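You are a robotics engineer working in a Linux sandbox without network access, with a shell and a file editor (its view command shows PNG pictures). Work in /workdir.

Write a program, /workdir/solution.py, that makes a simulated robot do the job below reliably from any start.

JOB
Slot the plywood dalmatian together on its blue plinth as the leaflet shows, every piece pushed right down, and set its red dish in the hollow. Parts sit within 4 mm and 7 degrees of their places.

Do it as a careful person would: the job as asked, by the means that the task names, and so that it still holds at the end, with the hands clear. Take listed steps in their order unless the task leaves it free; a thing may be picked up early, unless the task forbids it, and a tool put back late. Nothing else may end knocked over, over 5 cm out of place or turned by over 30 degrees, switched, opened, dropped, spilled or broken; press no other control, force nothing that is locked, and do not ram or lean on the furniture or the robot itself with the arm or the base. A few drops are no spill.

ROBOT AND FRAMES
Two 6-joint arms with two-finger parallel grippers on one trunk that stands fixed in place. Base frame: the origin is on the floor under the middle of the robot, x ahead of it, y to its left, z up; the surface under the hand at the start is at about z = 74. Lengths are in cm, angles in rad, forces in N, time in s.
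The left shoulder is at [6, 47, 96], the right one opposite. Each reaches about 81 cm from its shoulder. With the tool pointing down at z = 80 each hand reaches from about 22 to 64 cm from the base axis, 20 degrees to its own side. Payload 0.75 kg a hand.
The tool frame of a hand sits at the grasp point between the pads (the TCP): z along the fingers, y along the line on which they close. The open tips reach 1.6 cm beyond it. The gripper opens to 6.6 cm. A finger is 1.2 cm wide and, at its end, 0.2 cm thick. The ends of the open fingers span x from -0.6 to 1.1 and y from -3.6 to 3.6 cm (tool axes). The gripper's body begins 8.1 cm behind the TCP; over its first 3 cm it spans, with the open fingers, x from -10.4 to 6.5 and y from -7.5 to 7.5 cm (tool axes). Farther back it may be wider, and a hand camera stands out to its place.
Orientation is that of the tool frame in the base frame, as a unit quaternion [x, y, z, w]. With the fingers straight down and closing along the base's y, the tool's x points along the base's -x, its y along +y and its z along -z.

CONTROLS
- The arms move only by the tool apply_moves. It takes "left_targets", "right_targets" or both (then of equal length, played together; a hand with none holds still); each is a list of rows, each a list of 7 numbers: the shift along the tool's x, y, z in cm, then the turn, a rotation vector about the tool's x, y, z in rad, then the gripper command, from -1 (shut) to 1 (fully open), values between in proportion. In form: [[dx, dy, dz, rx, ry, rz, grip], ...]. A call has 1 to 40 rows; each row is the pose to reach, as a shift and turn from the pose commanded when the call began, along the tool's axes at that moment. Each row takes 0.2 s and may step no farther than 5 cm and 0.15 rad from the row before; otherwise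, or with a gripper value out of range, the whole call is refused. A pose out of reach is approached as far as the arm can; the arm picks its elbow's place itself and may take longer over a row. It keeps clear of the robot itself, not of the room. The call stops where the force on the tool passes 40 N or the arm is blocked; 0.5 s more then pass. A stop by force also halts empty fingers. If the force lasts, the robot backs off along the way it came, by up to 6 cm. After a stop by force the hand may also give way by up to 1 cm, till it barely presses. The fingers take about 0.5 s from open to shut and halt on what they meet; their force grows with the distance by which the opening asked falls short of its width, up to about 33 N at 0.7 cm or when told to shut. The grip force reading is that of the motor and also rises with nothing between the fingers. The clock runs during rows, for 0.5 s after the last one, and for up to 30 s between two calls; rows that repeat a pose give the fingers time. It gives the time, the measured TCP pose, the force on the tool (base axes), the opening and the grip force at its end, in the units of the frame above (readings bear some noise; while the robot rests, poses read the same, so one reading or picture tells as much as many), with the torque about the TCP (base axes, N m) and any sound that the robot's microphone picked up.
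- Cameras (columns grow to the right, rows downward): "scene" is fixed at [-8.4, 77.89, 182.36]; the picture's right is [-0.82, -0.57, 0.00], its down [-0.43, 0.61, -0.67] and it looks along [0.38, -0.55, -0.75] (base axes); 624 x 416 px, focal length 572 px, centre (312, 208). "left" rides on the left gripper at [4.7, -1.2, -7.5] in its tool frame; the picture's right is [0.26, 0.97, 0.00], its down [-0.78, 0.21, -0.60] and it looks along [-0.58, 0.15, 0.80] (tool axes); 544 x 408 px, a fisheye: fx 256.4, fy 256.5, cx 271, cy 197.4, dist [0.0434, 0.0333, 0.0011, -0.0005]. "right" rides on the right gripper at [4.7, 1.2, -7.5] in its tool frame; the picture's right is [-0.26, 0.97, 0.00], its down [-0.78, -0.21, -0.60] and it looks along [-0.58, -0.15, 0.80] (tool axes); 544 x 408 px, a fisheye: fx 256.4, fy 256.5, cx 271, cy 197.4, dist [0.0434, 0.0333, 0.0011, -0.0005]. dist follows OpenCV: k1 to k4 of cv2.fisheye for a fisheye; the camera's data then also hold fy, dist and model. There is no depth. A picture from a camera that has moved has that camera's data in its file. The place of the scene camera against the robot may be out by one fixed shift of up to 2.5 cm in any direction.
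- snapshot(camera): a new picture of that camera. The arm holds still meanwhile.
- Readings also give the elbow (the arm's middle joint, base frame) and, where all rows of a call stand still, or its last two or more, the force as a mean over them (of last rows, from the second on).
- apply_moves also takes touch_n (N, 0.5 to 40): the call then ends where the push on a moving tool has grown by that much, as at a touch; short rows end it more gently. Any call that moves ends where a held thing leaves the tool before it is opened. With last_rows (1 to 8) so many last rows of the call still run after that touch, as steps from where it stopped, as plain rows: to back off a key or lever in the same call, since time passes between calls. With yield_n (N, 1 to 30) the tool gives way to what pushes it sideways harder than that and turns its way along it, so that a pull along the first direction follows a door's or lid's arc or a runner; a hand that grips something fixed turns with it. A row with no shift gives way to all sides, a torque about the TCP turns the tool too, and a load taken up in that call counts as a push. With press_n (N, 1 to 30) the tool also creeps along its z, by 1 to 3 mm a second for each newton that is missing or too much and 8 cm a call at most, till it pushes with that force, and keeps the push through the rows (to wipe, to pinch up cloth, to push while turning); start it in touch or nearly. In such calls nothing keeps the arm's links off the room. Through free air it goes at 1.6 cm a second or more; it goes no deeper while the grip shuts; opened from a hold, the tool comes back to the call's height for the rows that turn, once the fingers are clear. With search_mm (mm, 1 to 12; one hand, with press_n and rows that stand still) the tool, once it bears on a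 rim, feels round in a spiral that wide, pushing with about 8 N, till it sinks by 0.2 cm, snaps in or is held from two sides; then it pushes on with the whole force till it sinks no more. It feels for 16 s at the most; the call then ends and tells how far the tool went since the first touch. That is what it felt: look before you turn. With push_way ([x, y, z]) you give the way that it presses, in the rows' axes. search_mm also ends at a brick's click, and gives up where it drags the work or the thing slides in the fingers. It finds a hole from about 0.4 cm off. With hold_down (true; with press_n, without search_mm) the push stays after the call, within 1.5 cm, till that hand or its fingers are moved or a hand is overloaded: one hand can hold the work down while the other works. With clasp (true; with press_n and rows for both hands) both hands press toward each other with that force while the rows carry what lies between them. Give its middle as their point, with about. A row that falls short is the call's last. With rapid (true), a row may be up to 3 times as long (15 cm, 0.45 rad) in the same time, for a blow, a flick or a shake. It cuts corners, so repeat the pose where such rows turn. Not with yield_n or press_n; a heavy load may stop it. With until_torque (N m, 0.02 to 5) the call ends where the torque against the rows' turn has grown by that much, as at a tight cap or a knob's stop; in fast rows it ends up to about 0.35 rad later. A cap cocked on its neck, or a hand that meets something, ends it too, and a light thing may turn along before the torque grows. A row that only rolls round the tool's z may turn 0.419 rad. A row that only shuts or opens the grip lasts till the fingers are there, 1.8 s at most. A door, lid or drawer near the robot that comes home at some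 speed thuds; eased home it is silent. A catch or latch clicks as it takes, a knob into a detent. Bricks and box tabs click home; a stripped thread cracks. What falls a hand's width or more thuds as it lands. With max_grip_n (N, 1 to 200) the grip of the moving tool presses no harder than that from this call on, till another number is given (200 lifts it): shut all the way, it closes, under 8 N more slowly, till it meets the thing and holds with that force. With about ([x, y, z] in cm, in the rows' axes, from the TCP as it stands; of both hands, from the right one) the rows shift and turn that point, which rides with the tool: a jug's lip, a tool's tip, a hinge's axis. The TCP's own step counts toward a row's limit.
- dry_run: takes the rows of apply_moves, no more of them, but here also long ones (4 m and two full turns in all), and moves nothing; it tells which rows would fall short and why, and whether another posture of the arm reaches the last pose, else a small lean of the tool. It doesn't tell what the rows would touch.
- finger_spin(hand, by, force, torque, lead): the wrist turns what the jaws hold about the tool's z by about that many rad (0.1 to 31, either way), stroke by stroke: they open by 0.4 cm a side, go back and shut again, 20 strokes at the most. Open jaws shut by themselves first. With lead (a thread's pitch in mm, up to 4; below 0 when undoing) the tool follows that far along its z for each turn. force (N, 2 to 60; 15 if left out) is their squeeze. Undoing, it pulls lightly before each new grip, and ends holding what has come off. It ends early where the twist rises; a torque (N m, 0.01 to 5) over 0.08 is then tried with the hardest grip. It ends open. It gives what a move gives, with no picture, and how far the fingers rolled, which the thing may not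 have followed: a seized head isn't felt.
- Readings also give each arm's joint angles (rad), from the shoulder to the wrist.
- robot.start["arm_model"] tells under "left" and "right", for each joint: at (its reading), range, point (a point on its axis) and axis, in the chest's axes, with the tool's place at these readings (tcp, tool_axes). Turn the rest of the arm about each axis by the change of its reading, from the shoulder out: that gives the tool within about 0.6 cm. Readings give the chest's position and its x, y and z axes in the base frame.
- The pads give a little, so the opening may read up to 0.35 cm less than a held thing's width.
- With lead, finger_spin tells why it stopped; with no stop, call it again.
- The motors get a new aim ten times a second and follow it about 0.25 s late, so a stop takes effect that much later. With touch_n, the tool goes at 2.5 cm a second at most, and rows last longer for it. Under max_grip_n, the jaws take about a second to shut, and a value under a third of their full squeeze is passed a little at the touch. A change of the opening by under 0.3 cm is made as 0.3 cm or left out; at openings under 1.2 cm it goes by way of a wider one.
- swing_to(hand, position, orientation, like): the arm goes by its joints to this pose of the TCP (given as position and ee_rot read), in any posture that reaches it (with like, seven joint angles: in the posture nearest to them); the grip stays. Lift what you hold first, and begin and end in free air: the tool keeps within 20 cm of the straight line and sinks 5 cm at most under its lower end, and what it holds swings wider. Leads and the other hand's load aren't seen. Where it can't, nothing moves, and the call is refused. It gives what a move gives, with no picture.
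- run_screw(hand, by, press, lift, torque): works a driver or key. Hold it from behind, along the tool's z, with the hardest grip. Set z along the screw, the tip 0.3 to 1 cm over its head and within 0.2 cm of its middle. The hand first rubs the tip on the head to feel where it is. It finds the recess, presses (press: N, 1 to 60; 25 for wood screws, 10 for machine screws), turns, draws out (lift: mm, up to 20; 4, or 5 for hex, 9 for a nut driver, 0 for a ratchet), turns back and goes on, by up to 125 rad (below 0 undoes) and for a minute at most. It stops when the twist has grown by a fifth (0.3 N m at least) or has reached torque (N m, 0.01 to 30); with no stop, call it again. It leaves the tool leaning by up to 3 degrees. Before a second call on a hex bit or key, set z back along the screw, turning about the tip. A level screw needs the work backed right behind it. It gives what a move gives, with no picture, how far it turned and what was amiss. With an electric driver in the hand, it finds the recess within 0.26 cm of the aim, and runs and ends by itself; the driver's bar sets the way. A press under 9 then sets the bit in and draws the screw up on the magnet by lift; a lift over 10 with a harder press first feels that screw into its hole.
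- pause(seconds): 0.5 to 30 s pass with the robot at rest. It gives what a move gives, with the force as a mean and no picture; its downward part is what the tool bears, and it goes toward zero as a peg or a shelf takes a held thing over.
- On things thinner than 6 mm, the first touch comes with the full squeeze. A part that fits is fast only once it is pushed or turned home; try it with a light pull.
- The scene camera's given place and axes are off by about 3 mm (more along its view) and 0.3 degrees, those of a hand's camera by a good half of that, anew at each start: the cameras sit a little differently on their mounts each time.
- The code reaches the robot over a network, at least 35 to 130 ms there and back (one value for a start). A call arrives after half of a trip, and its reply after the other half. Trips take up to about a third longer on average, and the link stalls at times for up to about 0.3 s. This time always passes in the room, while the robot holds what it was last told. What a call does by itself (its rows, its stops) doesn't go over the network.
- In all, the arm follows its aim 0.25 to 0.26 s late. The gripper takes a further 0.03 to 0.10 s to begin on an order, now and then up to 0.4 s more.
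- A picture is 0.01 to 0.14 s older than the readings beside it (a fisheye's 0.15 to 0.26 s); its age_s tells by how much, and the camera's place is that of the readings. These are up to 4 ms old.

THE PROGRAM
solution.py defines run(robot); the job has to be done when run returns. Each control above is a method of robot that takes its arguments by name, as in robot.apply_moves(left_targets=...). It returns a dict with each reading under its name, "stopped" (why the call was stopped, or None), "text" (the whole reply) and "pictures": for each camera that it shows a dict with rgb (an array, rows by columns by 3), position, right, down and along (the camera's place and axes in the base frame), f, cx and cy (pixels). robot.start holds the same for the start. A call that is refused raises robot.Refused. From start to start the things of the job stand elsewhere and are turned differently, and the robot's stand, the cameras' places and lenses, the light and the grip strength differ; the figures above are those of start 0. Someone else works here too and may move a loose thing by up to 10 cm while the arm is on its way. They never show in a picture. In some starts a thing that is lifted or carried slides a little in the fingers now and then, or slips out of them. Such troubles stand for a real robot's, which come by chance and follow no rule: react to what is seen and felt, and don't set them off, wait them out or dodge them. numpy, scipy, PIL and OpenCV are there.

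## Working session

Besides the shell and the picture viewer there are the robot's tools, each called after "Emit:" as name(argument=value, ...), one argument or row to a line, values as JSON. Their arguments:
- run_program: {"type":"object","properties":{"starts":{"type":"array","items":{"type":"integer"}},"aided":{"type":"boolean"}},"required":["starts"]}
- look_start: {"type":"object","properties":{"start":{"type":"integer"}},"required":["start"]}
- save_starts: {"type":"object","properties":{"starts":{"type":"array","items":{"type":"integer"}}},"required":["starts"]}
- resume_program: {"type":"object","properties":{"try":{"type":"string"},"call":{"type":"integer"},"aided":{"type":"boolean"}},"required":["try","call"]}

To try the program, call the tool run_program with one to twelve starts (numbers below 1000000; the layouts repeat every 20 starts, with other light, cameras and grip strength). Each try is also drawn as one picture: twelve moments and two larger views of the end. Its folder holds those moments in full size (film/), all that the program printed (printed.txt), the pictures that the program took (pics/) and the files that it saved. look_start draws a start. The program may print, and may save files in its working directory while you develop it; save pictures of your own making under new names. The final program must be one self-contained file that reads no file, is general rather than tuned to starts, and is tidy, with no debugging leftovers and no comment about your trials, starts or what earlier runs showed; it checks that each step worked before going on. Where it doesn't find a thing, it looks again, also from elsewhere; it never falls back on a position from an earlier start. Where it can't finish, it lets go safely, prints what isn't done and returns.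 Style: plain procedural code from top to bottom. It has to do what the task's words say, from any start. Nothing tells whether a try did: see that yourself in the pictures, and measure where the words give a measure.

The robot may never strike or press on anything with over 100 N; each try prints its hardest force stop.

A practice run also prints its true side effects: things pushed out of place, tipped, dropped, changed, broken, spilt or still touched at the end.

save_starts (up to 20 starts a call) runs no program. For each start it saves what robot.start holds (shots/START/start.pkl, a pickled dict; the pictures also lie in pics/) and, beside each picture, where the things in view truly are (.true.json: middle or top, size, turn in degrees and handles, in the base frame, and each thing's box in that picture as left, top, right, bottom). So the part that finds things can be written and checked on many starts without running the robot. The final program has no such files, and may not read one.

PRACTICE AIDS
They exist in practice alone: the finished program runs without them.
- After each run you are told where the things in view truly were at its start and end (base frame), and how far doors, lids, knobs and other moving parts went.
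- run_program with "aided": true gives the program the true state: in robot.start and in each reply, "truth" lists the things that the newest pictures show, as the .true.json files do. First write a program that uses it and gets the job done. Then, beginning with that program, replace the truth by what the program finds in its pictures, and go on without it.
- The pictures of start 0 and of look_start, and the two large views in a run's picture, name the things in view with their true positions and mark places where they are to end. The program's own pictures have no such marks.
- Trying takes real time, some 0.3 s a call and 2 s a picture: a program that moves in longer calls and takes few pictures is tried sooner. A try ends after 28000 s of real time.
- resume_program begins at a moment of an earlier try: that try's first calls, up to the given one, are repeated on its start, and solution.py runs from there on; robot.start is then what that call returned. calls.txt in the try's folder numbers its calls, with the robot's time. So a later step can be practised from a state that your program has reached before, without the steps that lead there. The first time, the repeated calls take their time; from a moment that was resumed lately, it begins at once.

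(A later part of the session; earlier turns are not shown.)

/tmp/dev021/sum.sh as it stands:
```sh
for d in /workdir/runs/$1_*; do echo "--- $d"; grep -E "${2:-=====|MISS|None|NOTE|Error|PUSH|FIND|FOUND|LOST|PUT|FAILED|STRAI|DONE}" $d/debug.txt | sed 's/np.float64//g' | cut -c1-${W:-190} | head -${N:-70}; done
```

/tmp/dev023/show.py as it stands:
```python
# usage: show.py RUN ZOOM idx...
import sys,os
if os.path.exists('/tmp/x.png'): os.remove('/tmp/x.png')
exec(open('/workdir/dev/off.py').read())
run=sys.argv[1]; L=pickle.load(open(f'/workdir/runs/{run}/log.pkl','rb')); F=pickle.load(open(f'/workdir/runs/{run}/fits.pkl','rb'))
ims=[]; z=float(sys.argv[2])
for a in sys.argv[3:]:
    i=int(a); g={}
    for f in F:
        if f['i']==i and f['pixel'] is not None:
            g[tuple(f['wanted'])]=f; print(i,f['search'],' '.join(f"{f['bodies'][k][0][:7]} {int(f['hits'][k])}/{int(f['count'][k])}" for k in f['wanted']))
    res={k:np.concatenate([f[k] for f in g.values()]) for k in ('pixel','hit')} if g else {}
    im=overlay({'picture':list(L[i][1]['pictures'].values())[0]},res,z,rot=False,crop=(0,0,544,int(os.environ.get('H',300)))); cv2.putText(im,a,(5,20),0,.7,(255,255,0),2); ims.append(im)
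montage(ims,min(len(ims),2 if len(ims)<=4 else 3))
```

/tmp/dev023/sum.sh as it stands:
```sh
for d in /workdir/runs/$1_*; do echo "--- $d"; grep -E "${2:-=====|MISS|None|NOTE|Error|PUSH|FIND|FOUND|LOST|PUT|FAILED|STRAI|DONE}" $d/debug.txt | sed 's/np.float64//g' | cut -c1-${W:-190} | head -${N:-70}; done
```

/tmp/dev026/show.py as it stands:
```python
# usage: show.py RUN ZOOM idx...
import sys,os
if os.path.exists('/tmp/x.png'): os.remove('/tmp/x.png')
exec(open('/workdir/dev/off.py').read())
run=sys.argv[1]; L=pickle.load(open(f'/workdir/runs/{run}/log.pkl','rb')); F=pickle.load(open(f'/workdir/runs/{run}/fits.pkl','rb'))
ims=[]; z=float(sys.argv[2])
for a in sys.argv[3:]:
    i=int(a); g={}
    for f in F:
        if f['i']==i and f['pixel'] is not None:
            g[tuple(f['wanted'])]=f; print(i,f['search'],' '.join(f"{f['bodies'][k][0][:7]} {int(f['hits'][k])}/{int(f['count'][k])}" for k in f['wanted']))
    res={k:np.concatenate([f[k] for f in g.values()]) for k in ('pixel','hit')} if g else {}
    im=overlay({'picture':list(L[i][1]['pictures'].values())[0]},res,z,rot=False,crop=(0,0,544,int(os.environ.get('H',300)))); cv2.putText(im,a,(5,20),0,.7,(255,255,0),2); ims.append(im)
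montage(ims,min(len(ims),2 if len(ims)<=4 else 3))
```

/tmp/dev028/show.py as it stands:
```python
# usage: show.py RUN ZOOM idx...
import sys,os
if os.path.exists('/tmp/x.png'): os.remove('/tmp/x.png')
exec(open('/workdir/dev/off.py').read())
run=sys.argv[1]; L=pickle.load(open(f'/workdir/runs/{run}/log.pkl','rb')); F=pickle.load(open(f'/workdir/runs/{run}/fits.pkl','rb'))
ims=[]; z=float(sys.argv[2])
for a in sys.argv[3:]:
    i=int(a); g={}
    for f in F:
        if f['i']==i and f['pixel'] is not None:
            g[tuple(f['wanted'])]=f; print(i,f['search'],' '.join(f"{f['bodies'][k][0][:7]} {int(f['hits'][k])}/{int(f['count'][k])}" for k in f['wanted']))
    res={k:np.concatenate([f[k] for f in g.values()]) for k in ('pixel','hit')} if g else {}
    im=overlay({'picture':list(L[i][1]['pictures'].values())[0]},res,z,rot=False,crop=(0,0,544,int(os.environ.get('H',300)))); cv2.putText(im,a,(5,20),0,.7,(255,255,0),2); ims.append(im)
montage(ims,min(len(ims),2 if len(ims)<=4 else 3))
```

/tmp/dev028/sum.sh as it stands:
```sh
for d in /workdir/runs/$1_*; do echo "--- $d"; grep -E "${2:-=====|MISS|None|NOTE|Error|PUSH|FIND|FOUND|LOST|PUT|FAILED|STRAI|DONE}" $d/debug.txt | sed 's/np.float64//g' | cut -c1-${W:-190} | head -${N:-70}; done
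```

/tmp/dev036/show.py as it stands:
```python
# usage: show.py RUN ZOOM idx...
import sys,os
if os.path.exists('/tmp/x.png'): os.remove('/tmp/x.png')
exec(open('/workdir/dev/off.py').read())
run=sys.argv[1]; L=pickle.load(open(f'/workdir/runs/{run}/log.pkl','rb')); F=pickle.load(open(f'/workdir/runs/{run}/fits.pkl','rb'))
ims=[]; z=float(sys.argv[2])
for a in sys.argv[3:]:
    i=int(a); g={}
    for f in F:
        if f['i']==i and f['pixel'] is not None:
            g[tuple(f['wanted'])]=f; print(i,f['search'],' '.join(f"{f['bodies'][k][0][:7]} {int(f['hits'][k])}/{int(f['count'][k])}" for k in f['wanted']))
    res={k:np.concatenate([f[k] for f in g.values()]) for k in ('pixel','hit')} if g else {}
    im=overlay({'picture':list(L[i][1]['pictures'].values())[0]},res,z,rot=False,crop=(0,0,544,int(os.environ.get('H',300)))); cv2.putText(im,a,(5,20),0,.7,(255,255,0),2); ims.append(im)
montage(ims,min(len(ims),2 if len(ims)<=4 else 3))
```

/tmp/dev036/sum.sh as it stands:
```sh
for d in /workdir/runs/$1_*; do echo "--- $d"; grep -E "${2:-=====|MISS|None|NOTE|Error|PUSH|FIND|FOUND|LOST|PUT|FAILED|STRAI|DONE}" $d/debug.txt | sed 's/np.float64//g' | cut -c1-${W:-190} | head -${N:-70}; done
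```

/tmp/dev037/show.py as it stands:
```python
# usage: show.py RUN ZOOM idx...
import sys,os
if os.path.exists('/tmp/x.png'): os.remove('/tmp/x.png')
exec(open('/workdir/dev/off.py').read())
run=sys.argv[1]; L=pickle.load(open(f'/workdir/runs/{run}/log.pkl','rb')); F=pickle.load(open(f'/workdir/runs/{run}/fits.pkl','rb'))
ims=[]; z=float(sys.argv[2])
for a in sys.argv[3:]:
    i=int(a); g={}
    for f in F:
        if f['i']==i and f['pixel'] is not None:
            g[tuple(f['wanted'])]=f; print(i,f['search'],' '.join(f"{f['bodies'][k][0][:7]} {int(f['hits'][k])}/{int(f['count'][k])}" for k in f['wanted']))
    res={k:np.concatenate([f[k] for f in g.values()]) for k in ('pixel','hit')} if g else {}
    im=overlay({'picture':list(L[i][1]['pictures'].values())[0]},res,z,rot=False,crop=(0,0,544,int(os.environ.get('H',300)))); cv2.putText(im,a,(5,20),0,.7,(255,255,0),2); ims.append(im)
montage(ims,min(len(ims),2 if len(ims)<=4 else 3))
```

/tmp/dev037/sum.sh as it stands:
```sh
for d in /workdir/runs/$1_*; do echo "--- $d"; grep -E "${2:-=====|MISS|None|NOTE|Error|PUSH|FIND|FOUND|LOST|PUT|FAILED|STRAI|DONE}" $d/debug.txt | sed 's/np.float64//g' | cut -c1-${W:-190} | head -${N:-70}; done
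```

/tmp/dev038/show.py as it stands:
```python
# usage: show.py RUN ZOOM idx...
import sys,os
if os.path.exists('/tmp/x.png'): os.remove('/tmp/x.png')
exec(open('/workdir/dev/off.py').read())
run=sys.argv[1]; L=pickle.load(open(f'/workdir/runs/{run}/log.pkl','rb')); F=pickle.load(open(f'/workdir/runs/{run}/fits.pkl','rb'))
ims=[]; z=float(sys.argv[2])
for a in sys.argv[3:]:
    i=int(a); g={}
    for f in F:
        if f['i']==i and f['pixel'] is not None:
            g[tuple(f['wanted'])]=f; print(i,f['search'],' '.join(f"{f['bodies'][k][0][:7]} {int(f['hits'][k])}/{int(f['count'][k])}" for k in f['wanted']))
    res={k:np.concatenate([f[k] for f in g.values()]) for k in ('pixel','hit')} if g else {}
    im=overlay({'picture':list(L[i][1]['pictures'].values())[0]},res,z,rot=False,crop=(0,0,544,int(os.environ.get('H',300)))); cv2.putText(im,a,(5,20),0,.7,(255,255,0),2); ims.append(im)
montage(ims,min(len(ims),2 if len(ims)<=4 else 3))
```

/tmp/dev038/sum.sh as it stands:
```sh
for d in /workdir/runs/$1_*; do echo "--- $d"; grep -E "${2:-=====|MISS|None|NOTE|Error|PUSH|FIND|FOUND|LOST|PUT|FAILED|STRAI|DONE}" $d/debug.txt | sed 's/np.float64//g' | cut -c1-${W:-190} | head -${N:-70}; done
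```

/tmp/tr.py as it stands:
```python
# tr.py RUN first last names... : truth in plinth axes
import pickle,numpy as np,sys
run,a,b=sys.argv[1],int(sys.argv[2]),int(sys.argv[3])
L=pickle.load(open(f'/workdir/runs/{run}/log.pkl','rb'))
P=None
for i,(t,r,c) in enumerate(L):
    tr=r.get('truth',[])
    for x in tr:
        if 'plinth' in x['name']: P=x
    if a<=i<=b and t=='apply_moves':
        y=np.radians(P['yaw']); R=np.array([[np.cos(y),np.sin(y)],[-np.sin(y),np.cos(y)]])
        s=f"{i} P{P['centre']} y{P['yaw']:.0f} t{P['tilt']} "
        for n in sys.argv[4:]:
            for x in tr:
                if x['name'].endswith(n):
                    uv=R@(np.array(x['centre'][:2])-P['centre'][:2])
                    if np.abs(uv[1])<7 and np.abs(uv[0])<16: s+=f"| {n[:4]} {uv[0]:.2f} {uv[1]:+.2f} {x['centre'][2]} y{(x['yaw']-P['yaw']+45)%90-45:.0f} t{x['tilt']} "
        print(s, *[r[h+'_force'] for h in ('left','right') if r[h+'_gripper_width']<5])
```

```bash
cd /workdir; N=60 W=170 sh dev/sum.sh 039 "FACE|MISS|NOT HOME|BESIDE|CANNOT|AMISS|TIGHT|FELT|STRAIGHTEN|PUT BACK|LOST|FAILED|FIND|dog None|NOTE|NO GRASP|DONE|Error" | sed 's/  */ /g' | cut -c1-150
```

```text
--- /workdir/runs/039_start133
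NOT HOME 0.45
MISS 0.45
NOTE 124 stopped in row 2 (right hand): the force on the tool changed by as much as was asked; the commanded pose now lies on the row's line, as far a
FELT 0.49 [-0.13 -0.46 -0.22]
FACE front legs #147 [161/224] [-0.43 -0.06 0.11 0.5 -0.06 1.02] [-0.02 -0.01 -0.09 0.2 -0.16 -0.3 ] 0.06
FACE front legs #156 [200/251] [-0.47 0.04 0.08 0.03 0.22 1.16] [ 0.21 -0.68 -0.04 -0.08 -0.04 1.48] 0.68
FACE hind legs #187 [194/242] [-0.34 -0.12 -0.12 0.28 0.01 0.63] [-0.03 -0.02 -0.01 0.04 -0.13 -0.32] 0.03
FACE backbone #215 [253/307] [-0.35 -0.02 0.01 -0.12 -0.03 0.37] [ 0.01 0.05 -0.12 0.34 -0.05 -0.24] 0.12
MISS 1.80
MISS 1.90
FACE backbone #245 [256/310] [-0.29 0.16 0.11 -0.03 0.19 0.03] [-0.21 0.25 -0.12 0.21 -0.11 -5.32] 0.26
MISS 1.56
FACE large rib a #292 [124/148] [ 0.02 -0.32 0.06 0.56 -0.31 -0.33] [-0.04 0.02 -0.01 0.2 -0.05 -0.37] 0.02
FACE large rib b #328 [123/157] [ 0.02 -0.21 0.01 -0.39 -0.03 -0.65] [-0.04 -0.02 -0. 0.04 -0.02 -0.25] 0.02
FACE large rib c #366 [116/148] [ 0.07 -0.63 0.06 0.13 -0.22 2.18] [-0.05 0.01 -0.03 0.21 -0.02 -0.41] 0.03
FACE large rib c #375 [120/155] [ 0.11 -0.21 0.07 0.34 -0.1 1.86] [ 0.03 -0.4 0.01 -0.09 0.11 0.31] 0.39
MISS 2.84
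FACE small rib a #415 [84/101] [-0.01 -0.31 0.09 0.05 -0.07 -1.44] [-0.03 0.02 -0.01 0.06 -0.03 -0.25] 0.03
FACE small rib b #448 [89/104] [-0.02 -0.37 0.11 0.05 -0.16 -1.23] [ 0. -0. 0.01 0.03 -0.03 0. ] 0.01
FACE small rib b #457 [84/97] [ 0.11 -0.15 0.34 -0.07 0.05 1.36] [-0.04 -0.62 0.04 -0.09 0.08 -0.44] 0.64
FACE collar #492 [113/139] [ 0.28 -0.23 -0.38 0.12 -0.01 -0.75] [-0.08 0.04 0.02 -0.06 0. -0.51] 0.06
FACE rump #520 [111/127] [ 0.33 -0.01 -0.18 -0.02 0.14 -0.64] [ 0.05 0.02 -0.02 0.07 0.07 0.3 ] 0.04
FACE tail #552 [51/99] [-0.21 0.08 -0.12 0.04 0.17 0.03] [ 0.04 0.01 -0.02 0.15 0.04 0.24] 0.03
FACE head #583 [142/191] [-0.24 -0.07 0.03 -0.13 0.15 0.36] [ 0.06 -0.02 0. 0.2 -0.1 0.34] 0.04
 AMISS collar #589 0.89 [-0.09 0. -0.36 -0.08 -0.06 -0.75]
FACE bone #612 [59/86] [ 0.14 0.15 0.09 -0.2 -0.09 -0.78] [-0.04 0.03 0.02 -0.02 0. -0.14] 0.05
FACE ears #642 [98/117] [-0.13 -0.4 0.24 -0. -0.08 3.31] [-0. -0.01 -0. 0.04 0.07 -0.01] 0.01
FACE ears #651 [89/114] [-0.22 -0.32 0.15 -0.17 0.03 3.58] [-0.01 -0.32 0.02 -0.03 0.02 -0.12] 0.32
 AMISS head #673 0.66 [ 0.25 0.36 -0.01 -0.1 0.16 0.8 ]
STRAIGHTEN head [ 0.25 0.36 -0.01 -0.1 0.16 0.8 ] 1.09 False [3.19 6.09 0. ]
DONE [] 1509.60
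--- /workdir/runs/039_start141
FIND plinth [ 38.28 11.98 272.19]
FACE front legs #126 [183/234] [0.3 0.1 0.27 0.06 0.01 0.4 ] [-0.06 0.02 0.09 0.02 -0.25 -0.45] 0.09
FACE hind legs #155 [200/235] [-0.16 -0.32 -0.14 0.05 -0.24 0.7 ] [ 0.01 -0.01 -0.07 0.23 -0.15 -0.26] 0.06
FACE backbone #183 [276/329] [-0.14 0.03 -0.1 -0.08 0.19 0.3 ] [ 0.01 -0. -0.1 -0.02 -0.22 -0.36] 0.10
MISS 1.58
MISS 1.45
MISS 1.90
FACE large rib a #255 [139/153] [ 0. 0.02 0.07 -0.21 -0.12 -1.17] [ 0.02 0.02 -0.02 -0.06 -0.13 0.17] 0.04
MISS 2.90
FACE large rib b #295 [137/149] [-0.18 0. 0.01 0.03 -0.05 -0.95] [-0.03 0.02 -0.05 0.19 0. -0.32] 0.04
FACE large rib c #326 [137/152] [-0.05 -0.02 0.02 0.14 -0.07 -1.29] [-0.01 0.01 0. 0.1 -0. -0.15] 0.01
MISS 2.99
MISS 2.99
MISS 3.02
FACE small rib a #382 [92/104] [-0.09 0.04 0.01 -0.08 -0.23 -1.54] [ 0.01 -0. -0.01 0.03 -0.01 0.08] 0.01
FACE small rib b #413 [90/102] [-0.03 0.05 0.04 0.09 -0.1 -1.22] [ 0.02 -0.01 -0.01 0.05 -0. 0.14] 0.02
FACE collar #445 [113/140] [ 0.14 -0.6 -0.01 -0.1 -0. 2.11] [ 0.06 -0.03 -0.02 0.01 0.04 0.36] 0.05
FACE collar #454 [117/143] [ 0.19 0.03 -0.23 0.25 -0.07 2.62] [ 0. -0.7 -0. -0.12 0.08 -0.11] 0.70
FACE collar #463 [121/139] [ 0.22 -0.1 -0.17 0.26 -0.04 2.81] [ 0.03 -0.41 0.01 -0.08 0.02 0.32] 0.41
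FACE rump #493 [114/127] [ 0.03 -0.05 0.06 -0.13 -0.2 0.2 ] [ 0.02 0. 0.03 -0.01 0.04 0.09] 0.03
FACE tail #524 [63/100] [-0.23 0.12 -0.13 -0.04 -0.01 -0.46] [-0.07 -0.01 -0.03 0.1 -0.07 -0.33] 0.06
FACE head #559 [139/187] [-0.27 -0.03 0.05 -0.15 0.2 0.49] [ 0.01 -0. 0.02 -0.2 -0.25 0.09] 0.01
FACE bone #589 [53/84] [ 0.23 -0.09 0.14 -0.09 -0.09 2.21] [-0.03 0.02 0.02 -0.04 0. -0.14] 0.04
FACE bone #598 [59/86] [ 0.28 0.13 0.13 -0.22 -0.06 4.39] [-0.02 -0.25 0.01 -0.01 0.02 -0.11] 0.26
FACE ears #630 [94/116] [ 0.16 0.15 0.14 -0.11 -0.18 -0.05] [-0.02 -0.01 -0.02 0.02 -0.06 -0.11] 0.03
FACE ears #639 [91/114] [ 0.09 -0. 0.12 0.21 -0.06 -4.53] [ 0.01 -0.29 -0.03 0.08 -0.02 0.13] 0.30
MISS 1.11
DONE [] 1478.50
--- /workdir/runs/039_start142
FIND plinth [ 40.35 -1.55 303.5 ]
FACE front legs #146 [191/247] [ 0.27 -0.03 0.21 0. -0.01 0.33] [-0.03 0.01 -0.21 0.53 -0.26 -0.14] 0.14
FACE hind legs #172 [182/250] [ 0.21 -0.06 0.12 -0.09 0.04 0.49] [-0.04 -0. -0.08 0.62 -0.16 -0.17] 0.02
FACE backbone #206 [245/285] [ 0.1 0.09 0.03 -0.12 0.22 0.47] [ 0.04 0.03 -0.08 0.38 0.06 -0.23] 0.09
FACE large rib a #252 [148/170] [ 0.17 -0.03 0.1 -0.26 0.49 -1.08] [ 0. 0. -0.02 0.18 0.01 -0.14] 0.01
 AMISS backbone #256 0.97 [-0.7 1.12 -0.01 -0.02 0.29 6.73]
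 RECEIVER AMISS #256
 AMISS backbone #260 0.97 [-0.55 0.57 -0.01 0.02 0.23 3.97]
 RECEIVER AMISS #260
 AMISS backbone #264 0.97 [-0.43 0.3 0.01 -0.41 0.26 3.08]
 RECEIVER AMISS #264
 AMISS backbone #268 0.97 [-0.29 0.16 0.02 -0.67 0.22 2.38]
 AMISS hind legs #270 0.87 [0.11 0. 0.25 0.5 1.29 1.86]
 AMISS backbone #270 0.97 [-0.21 0.09 0.03 -0.74 0.09 1.93]
MISS 3.63
 AMISS hind legs #279 0.69 [0.11 0. 0.32 0.7 1.94 2.57]
 AMISS hind legs #282 0.63 [0.1 0. 0.36 1.06 2.15 2.98]
 AMISS hind legs #285 0.63 [0.1 0. 0.39 1.43 2.54 3.29]
 AMISS hind legs #293 0.59 [0.11 0. 0.41 1.2 2.41 4.08]
 AMISS hind legs #300 0.23 143.20
 AMISS hind legs #302 0.68 [ 0.11 0. 0.24 -3.27 -1.09 6.28]
STRAIGHTEN hind legs [ 0.11 0. 0.24 -3.27 -1.09 6.28] 1.02 False [-0.59 9.49 0. ]
FACE large rib b #325 [143/166] [ 0.11 0.1 0.05 -0.2 0.07 -0.44] [-0.1 -0.05 0. -0.01 -0.12 -0.67] 0.07
FACE large rib c #365 [139/164] [ 0.05 -0.13 0.02 0.11 0.17 2.31] [-0.01 -0.01 -0.01 0.02 -0.07 0.04] 0.01
FACE large rib c #374 [152/170] [ 0.12 -0.07 0.01 0.02 0.11 3.97] [ 0.06 -0.4 -0.01 0.01 -0.27 0.64] 0.38
MISS 2.76
MISS 2.64
FACE small rib a #434 [86/106] [-0.12 0.05 -0.02 0. -0.02 -2.23] [-0.03 0.02 0. 0.02 -0.02 -0.21] 0.02
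FACE small rib b #467 [85/105] [ 0.06 0.06 0.19 -0.28 0.1 0.42] [0.08 0.04 0.01 0.02 0.01 0.52] 0.06
FACE collar #504 [112/142] [-0. -0.18 -0.4 -0.05 0.08 1.1 ] [ 0.01 0. 0.01 -0.12 0.1 -0. ] 0.01
FACE collar #515 [113/136] [-0.22 -0.24 -0.33 0.01 0.11 3.15] [ 0.04 -0.43 -0.03 0.08 -0.01 0.5 ] 0.42
FACE rump #549 [125/142] [-0.09 0.45 0.03 -0.03 0.1 0.35] [-0. -0. -0.05 0.23 0.03 -0.1 ] 0.04
FACE tail #614 [61/101] [ 0.04 0.22 -0.12 -0.04 0.09 0.67] [ 0.03 -0.01 0. 0.11 -0.01 0.26] 0.02
FACE head #651 [113/164] [ 0.02 0.05 -0.02 -0.25 -0.11 -0.62] [ 0.09 0.02 -0. 0.14 -0.17 0.46] 0.07
FACE bone #681 [48/86] [-0.11 0.21 0.08 -0.14 0.16 1.51] [ 0.02 -0.02 0.02 -0.02 0.01 0.14] 0.03
FACE ears #715 [94/118] [ 0.03 0.14 0.34 -0.07 -0.03 0.18] [-0.01 0.01 -0.02 0.01 0.08 -0.1 ] 0.02
DONE [] 1584.70
--- /workdir/runs/039_start147
NOT HOME 0.68
MISS 0.68
FACE front legs #123 [151/217] [-0.07 0.06 -0.19 -0.5 -0.12 -0.79] [ 0.02 0. 0.07 0.33 -0.03 -0.08] 0.11
FACE front legs #132 [146/220] [-0.02 0.04 -0.16 0.01 0.07 -3.57] [-0. -0.37 0.09 0.25 -0.05 -0.11] 0.39
FACE hind legs #161 [168/239] [-0.02 0.07 0.26 -0.04 -0.09 0.18] [-0.02 -0.02 -0.08 0.21 -0.04 -0.17] 0.06
FACE hind legs #170 [172/221] [ 0.09 0.27 0.18 -0.05 0.17 1.66] [-0.1 -0.68 0.04 -0.39 0.3 -0.42] 0.69
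FACE hind legs #179 [173/226] [0.08 0.64 0.09 0.36 0.08 1.74] [-0.21 -0.32 0.03 -0.04 -0.13 -1.2 ] 0.33
FACE backbone #211 [250/313] [-0.15 -0.1 0.03 0.32 -0.18 0.32] [ 0.04 0.07 -0.05 0.41 0.13 -0.53] 0.10
FACE large rib a #249 [121/159] [ 0.15 -0.24 0.06 0.36 -0.2 3.44] [-0.18 -0.13 0.02 0. 0.01 -1.62] 0.19
FACE large rib a #258 [134/166] [-0.03 0.01 0.13 0.29 0.05 2.28] [-0. -0.38 0.05 -0.03 0.01 0.01] 0.38
MISS 2.76
MISS 2.66
MISS 1.68
 AMISS backbone #297 0.85 [ 0.06 0. -0.08 -0.1 -1.91 -0.29]
FACE large rib b #316 [133/161] [-0.14 -0.14 0.04 0.11 0.04 -1.87] [-0.03 0.01 -0.04 0.17 -0.07 -0.25] 0.03
FACE large rib c #350 [135/164] [-0.16 -0.22 -0. 0.35 0.21 -0.49] [-0.02 0.01 -0. 0.19 -0.05 -0.25] 0.01
FACE small rib a #385 [90/106] [-0.04 -0.16 0.14 0.07 -0.16 -2.39] [-0.06 0.04 -0.01 0.08 -0.03 -0.44] 0.06
FACE small rib b #416 [89/102] [-0.05 -0.01 0.12 0.07 -0.01 -1.17] [-0.1 -0.19 0.01 0.05 -0.01 -1.12] 0.22
FACE small rib b #427 [91/105] [-0.06 -0.12 0.11 0.09 -0.01 -0.81] [-0.11 -0.19 0.05 -0.04 0. -1.12] 0.23
FACE collar #460 [110/139] [ 0.18 -0.38 -0.54 0.05 0.01 0.28] [-0.04 0.01 -0.02 0.13 -0.1 -0.16] 0.03
FACE rump #490 [111/127] [-0.16 -0.45 -0.36 0.01 -0.14 -7.75] [ 0.03 0.01 -0.06 0.14 0.02 0.18] 0.06
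FACE rump #499 [108/131] [-0.06 0.33 -0.45 0.21 -0.08 -6.71] [-0.1 -0.81 -0.04 0.01 -0.2 -1. ] 0.79
FACE tail #531 [50/99] [-0.24 0.16 -0.24 0.08 0.02 2.14] [ 0.01 -0.03 -0.01 -0.04 -0.05 0.08] 0.02
FACE head #568 [105/186] [-0.24 0.05 0.22 -0.06 -0. 0.69] [ 0.06 0.01 -0.01 0.25 -0.06 0.26] 0.05
 AMISS collar #582 0.77 [-0.11 0. -0.45 1.45 0.16 -1.25]
 AMISS collar #591 0.08 78.25
 AMISS collar #595 0.11 76.33
FACE bone #609 [61/90] [ 0.13 0.32 0.12 -0.3 0.17 -0.57] [ 0.02 -0.02 0.02 -0.03 0.02 0.08] 0.03
 AMISS head #629 0.84 [ 0.31 -0. 0.03 0.66 0.63 -1.96]
STRAIGHTEN head [ 0.31 -0. 0.03 0.66 0.63 -1.96] 0.92 False [1.36 5.4 0. ]
FACE ears #653 [89/110] [-0.04 0.05 0.33 -0.15 0.03 0.02] [-0.04 0.02 -0.05 0.05 0.05 -0.19] 0.06
DONE [] 1522.40
```

```bash
cd /workdir; python3 /tmp/tr.py 039_start142 228 270 backbone "front legs" "hind legs" | cut -c1-200 | awk 'NR%1==0' | head -40; awk '/#23[0-9] |#24[0-9] /{f=1} f&&c++<22' runs/039_start142/debug.txt | cut -c1-160
```

```text
229 P[41.0, -0.7, 75.4] y30 t0 | back -0.45 +0.03 87.5 y0 t4 | fron -6.31 +0.07 81.1 y0 t1 | hind 7.03 -0.02 81.1 y0 t2  [1.3, 3.2, 8.5]
231 P[41.0, -0.7, 75.4] y30 t0 | back -0.58 -0.01 87.4 y0 t4 | fron -6.45 +0.03 81.1 y0 t0 | hind 6.90 -0.06 81.1 y0 t2  [-0.2, -0.9, 3.3]
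233 P[41.0, -0.7, 75.4] y30 t0 | back -0.67 +0.04 87.4 y0 t4 | fron -6.45 +0.03 81.1 y0 t0 | hind 6.90 -0.06 81.1 y0 t2  [-6.1, -8.7, 7.0]
235 P[41.0, -0.7, 75.4] y30 t0 | back -0.62 +0.13 87.4 y0 t4 | fron -6.40 +0.12 81.1 y0 t0 | hind 6.95 +0.03 81.1 y0 t2  [-6.3, -9.1, 11.5]
237 P[41.0, -0.7, 75.4] y30 t0 | back -0.89 +0.05 87.6 y0 t3 | fron -6.54 +0.08 81.1 y0 t2 | hind 6.72 +0.04 81.1 y0 t1  [-4.9, -7.2, 0.1]
238 P[41.0, -0.7, 75.4] y30 t0 | back -0.67 +0.04 87.6 y0 t3 | fron -6.54 +0.08 81.1 y0 t1 | hind 6.81 -0.01 81.1 y0 t0  [-6.5, -7.9, 0.4]
239 P[41.0, -0.7, 75.4] y30 t0 | back -1.25 +0.03 87.1 y0 t7 | fron -6.76 +0.09 81.1 y0 t4 | hind 6.59 +0.01 81.1 y0 t2  [-5.3, -8.3, -0.9]
240 P[41.0, -0.7, 75.4] y30 t0 | back -1.25 +0.03 87.1 y0 t7 | fron -6.76 +0.09 81.1 y0 t4 | hind 6.59 +0.01 81.1 y0 t2  [-0.4, -0.2, -3.9]
242 P[41.0, -0.7, 75.4] y30 t0 | back -1.25 +0.03 87.1 y0 t7 | fron -6.76 +0.09 81.1 y0 t4 | hind 6.59 +0.01 81.1 y0 t2  [2.2, 1.8, 2.6]
243 P[41.0, -0.7, 75.4] y30 t0 | back -1.25 +0.03 87.1 y0 t7 | fron -6.76 +0.09 81.1 y0 t4 | hind 6.59 +0.01 81.1 y0 t2  [1.5, -0.3, 2.4] [1.8, 2.1, 0.7]
245 P[41.0, -0.7, 75.4] y30 t0 | back -1.25 +0.03 87.1 y0 t7 | fron -6.76 +0.09 81.1 y0 t4 | hind 6.59 +0.01 81.1 y0 t2  [0.7, 0.1, 1.9] [1.4, 1.1, 1.2]
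246 P[41.0, -0.7, 75.4] y30 t0 | back -1.25 +0.03 87.1 y0 t7 | fron -6.76 +0.09 81.1 y0 t4 | hind 6.59 +0.01 81.1 y0 t2  [0.4, -0.1, 1.6] [1.6, 1.0, 1.2]
247 P[41.0, -0.7, 75.4] y30 t0 | back -1.25 +0.03 87.1 y0 t7 | fron -6.76 +0.09 81.1 y0 t4 | hind 6.59 +0.01 81.1 y0 t2  [2.1, 1.4, 4.0] [1.5, 0.9, 1.2]
248 P[41.0, -0.7, 75.4] y30 t0 | back -1.25 +0.03 87.1 y0 t7 | fron -6.76 +0.09 81.1 y0 t4 | hind 6.59 +0.01 81.1 y0 t2  [-0.4, 0.5, -3.2] [2.2, 0.9, 0.3]
250 P[41.0, -0.7, 75.4] y30 t0 | back -1.25 +0.03 87.1 y0 t7 | fron -6.76 +0.09 81.1 y0 t4 | hind 6.59 +0.01 81.1 y0 t2  [1.8, -3.4, -0.8] [0.5, 0.9, -0.2]
251 P[41.0, -0.7, 75.4] y30 t0 | back -1.25 +0.03 87.1 y0 t7 | fron -6.76 +0.09 81.1 y0 t4 | hind 6.59 +0.01 81.1 y0 t2  [0.0, 1.4, -1.6]
254 P[41.0, -0.7, 75.4] y30 t0 | back -1.25 +0.03 87.1 y0 t7 | fron -6.76 +0.09 81.1 y0 t4 | hind 6.59 +0.01 81.1 y0 t2  [0.1, 0.8, -0.2]
255 P[41.0, -0.7, 75.4] y30 t0 | back -1.25 +0.03 87.1 y0 t7 | fron -6.76 +0.09 81.1 y0 t4 | hind 6.59 +0.01 81.1 y0 t2  [1.0, -1.3, 2.6]
257 P[41.0, -0.7, 75.4] y30 t0 | back -1.25 +0.03 87.1 y0 t7 | fron -6.76 +0.09 81.1 y0 t4 | hind 6.59 +0.01 81.1 y0 t2  [0.3, 0.2, -3.1]
259 P[41.0, -0.7, 75.4] y30 t0 | back -1.25 +0.03 87.1 y0 t7 | fron -6.76 +0.09 81.1 y0 t4 | hind 6.59 +0.01 81.1 y0 t2  [0.2, 0.1, 1.8]
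261 P[41.0, -0.7, 75.4] y30 t0 | back -1.25 +0.03 87.1 y0 t7 | fron -6.76 +0.09 81.1 y0 t4 | hind 6.59 +0.01 81.1 y0 t2  [0.2, 0.0, -2.6]
263 P[41.0, -0.7, 75.4] y30 t0 | back -1.25 +0.03 87.1 y0 t7 | fron -6.76 +0.09 81.1 y0 t4 | hind 6.59 +0.01 81.1 y0 t2  [0.6, -1.5, 1.5]
265 P[41.0, -0.7, 75.4] y30 t0 | back -1.25 +0.03 87.1 y0 t7 | fron -6.76 +0.09 81.1 y0 t4 | hind 6.59 +0.01 81.1 y0 t2  [-1.1, 0.2, -3.5]
267 P[41.0, -0.7, 75.4] y30 t0 | back -1.25 +0.03 87.1 y0 t7 | fron -6.76 +0.09 81.1 y0 t4 | hind 6.59 +0.01 81.1 y0 t2  [1.0, 0.3, 2.6]
269 P[41.0, -0.7, 75.4] y30 t0 | back -1.25 +0.03 87.1 y0 t7 | fron -6.76 +0.09 81.1 y0 t4 | hind 6.59 +0.01 81.1 y0 t2  [1.2, -1.9, 2.0]
  held #230 [127/137] 0.03 0.90 [ 0.09 -0.29 -0.03 -0.1  -0.22  0.89]
down 0.98 [[ 0.12  0.    0.96  0.11 -0.05  1.16]] [1.3, 3.2, 8.5]
  held #232 [126/135] 0 0.94 [ 0.13 -0.3  -0.03  0.01 -0.33  1.77]
down 0.77 [[-0.01  0.01  0.87 -0.02 -0.06  1.17]] [-0.2, -0.9, 3.3]
  held #234 [124/136] 0 0.91 [ 0.17 -0.32 -0.02 -0.08 -0.41  2.6 ]
down 0.27 [[ 0.    0.04  0.85 -0.   -0.05  1.15]] [-6.1, -8.7, 7.0]
press [[0.05 0.06 0.88 0.05 0.06 1.12]] [-6.3, -9.1, 11.5]
  held #236 [118/128] 0 0.92 [ 0.25 -0.34 -0.01 -0.3  -0.69  3.6 ]
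  dog #236 [137/142] [[ 0.09  0.04 -0.   -0.01 -0.02  0.  ]] [[ 0.09  0.03  0.77  0.08 -0.04  1.24]] [0.84, 1.0]
relaxed [[-0.13 -0.02  1.22 -0.14 -0.05  1.11]] [-6.5, -7.9, 0.4]
placed #241 [423/517] 0.74 [-0.   -0.12  0.07  0.35 -0.28  0.35]
##### large rib a 241
===== large rib a (25, 16.2, array([-1.74,  5.74,  0.  ])) 501.30 242
rack #244 [523/573] 0.96 False
at grip [-0.13 -0.03  0.14  0.43 -0.34  0.1 ]
opening 0.29
  held #249 [59/66] 0 0.90 [ 0.    0.   -0.02  0.18  0.01 -0.14]
FACE large rib a #252 [148/170] [ 0.17 -0.03  0.1  -0.26  0.49 -1.08] [ 0.    0.   -0.02  0.18  0.01 -0.14] 0.01
  held #256 [60/68] 0 0.89 [-0.05 -0.03  0.02  0.02 -0.27 -0.55]
   refit front legs 0.20 1 0.90 [ 0.03  0.01  0.03  3.86 -0.77 -0.12]
   refit backbone 0.12 1 0.32 [0.01 0.93 0.16 0.48 0.82 4.25]
   refit backbone 0.12 3 0.97 [-0.85  1.12  0.01  0.23  2.6   6.63]
```

```bash
cd /workdir; H=408 python3 dev/show.py 039_start142 1.5 241 252 | tail -3
```

```text
241 False plinth 111/114 hind le 137/149 front l 2/21 backbon 172/233 dish 0/0
252 True large r 148/170
```

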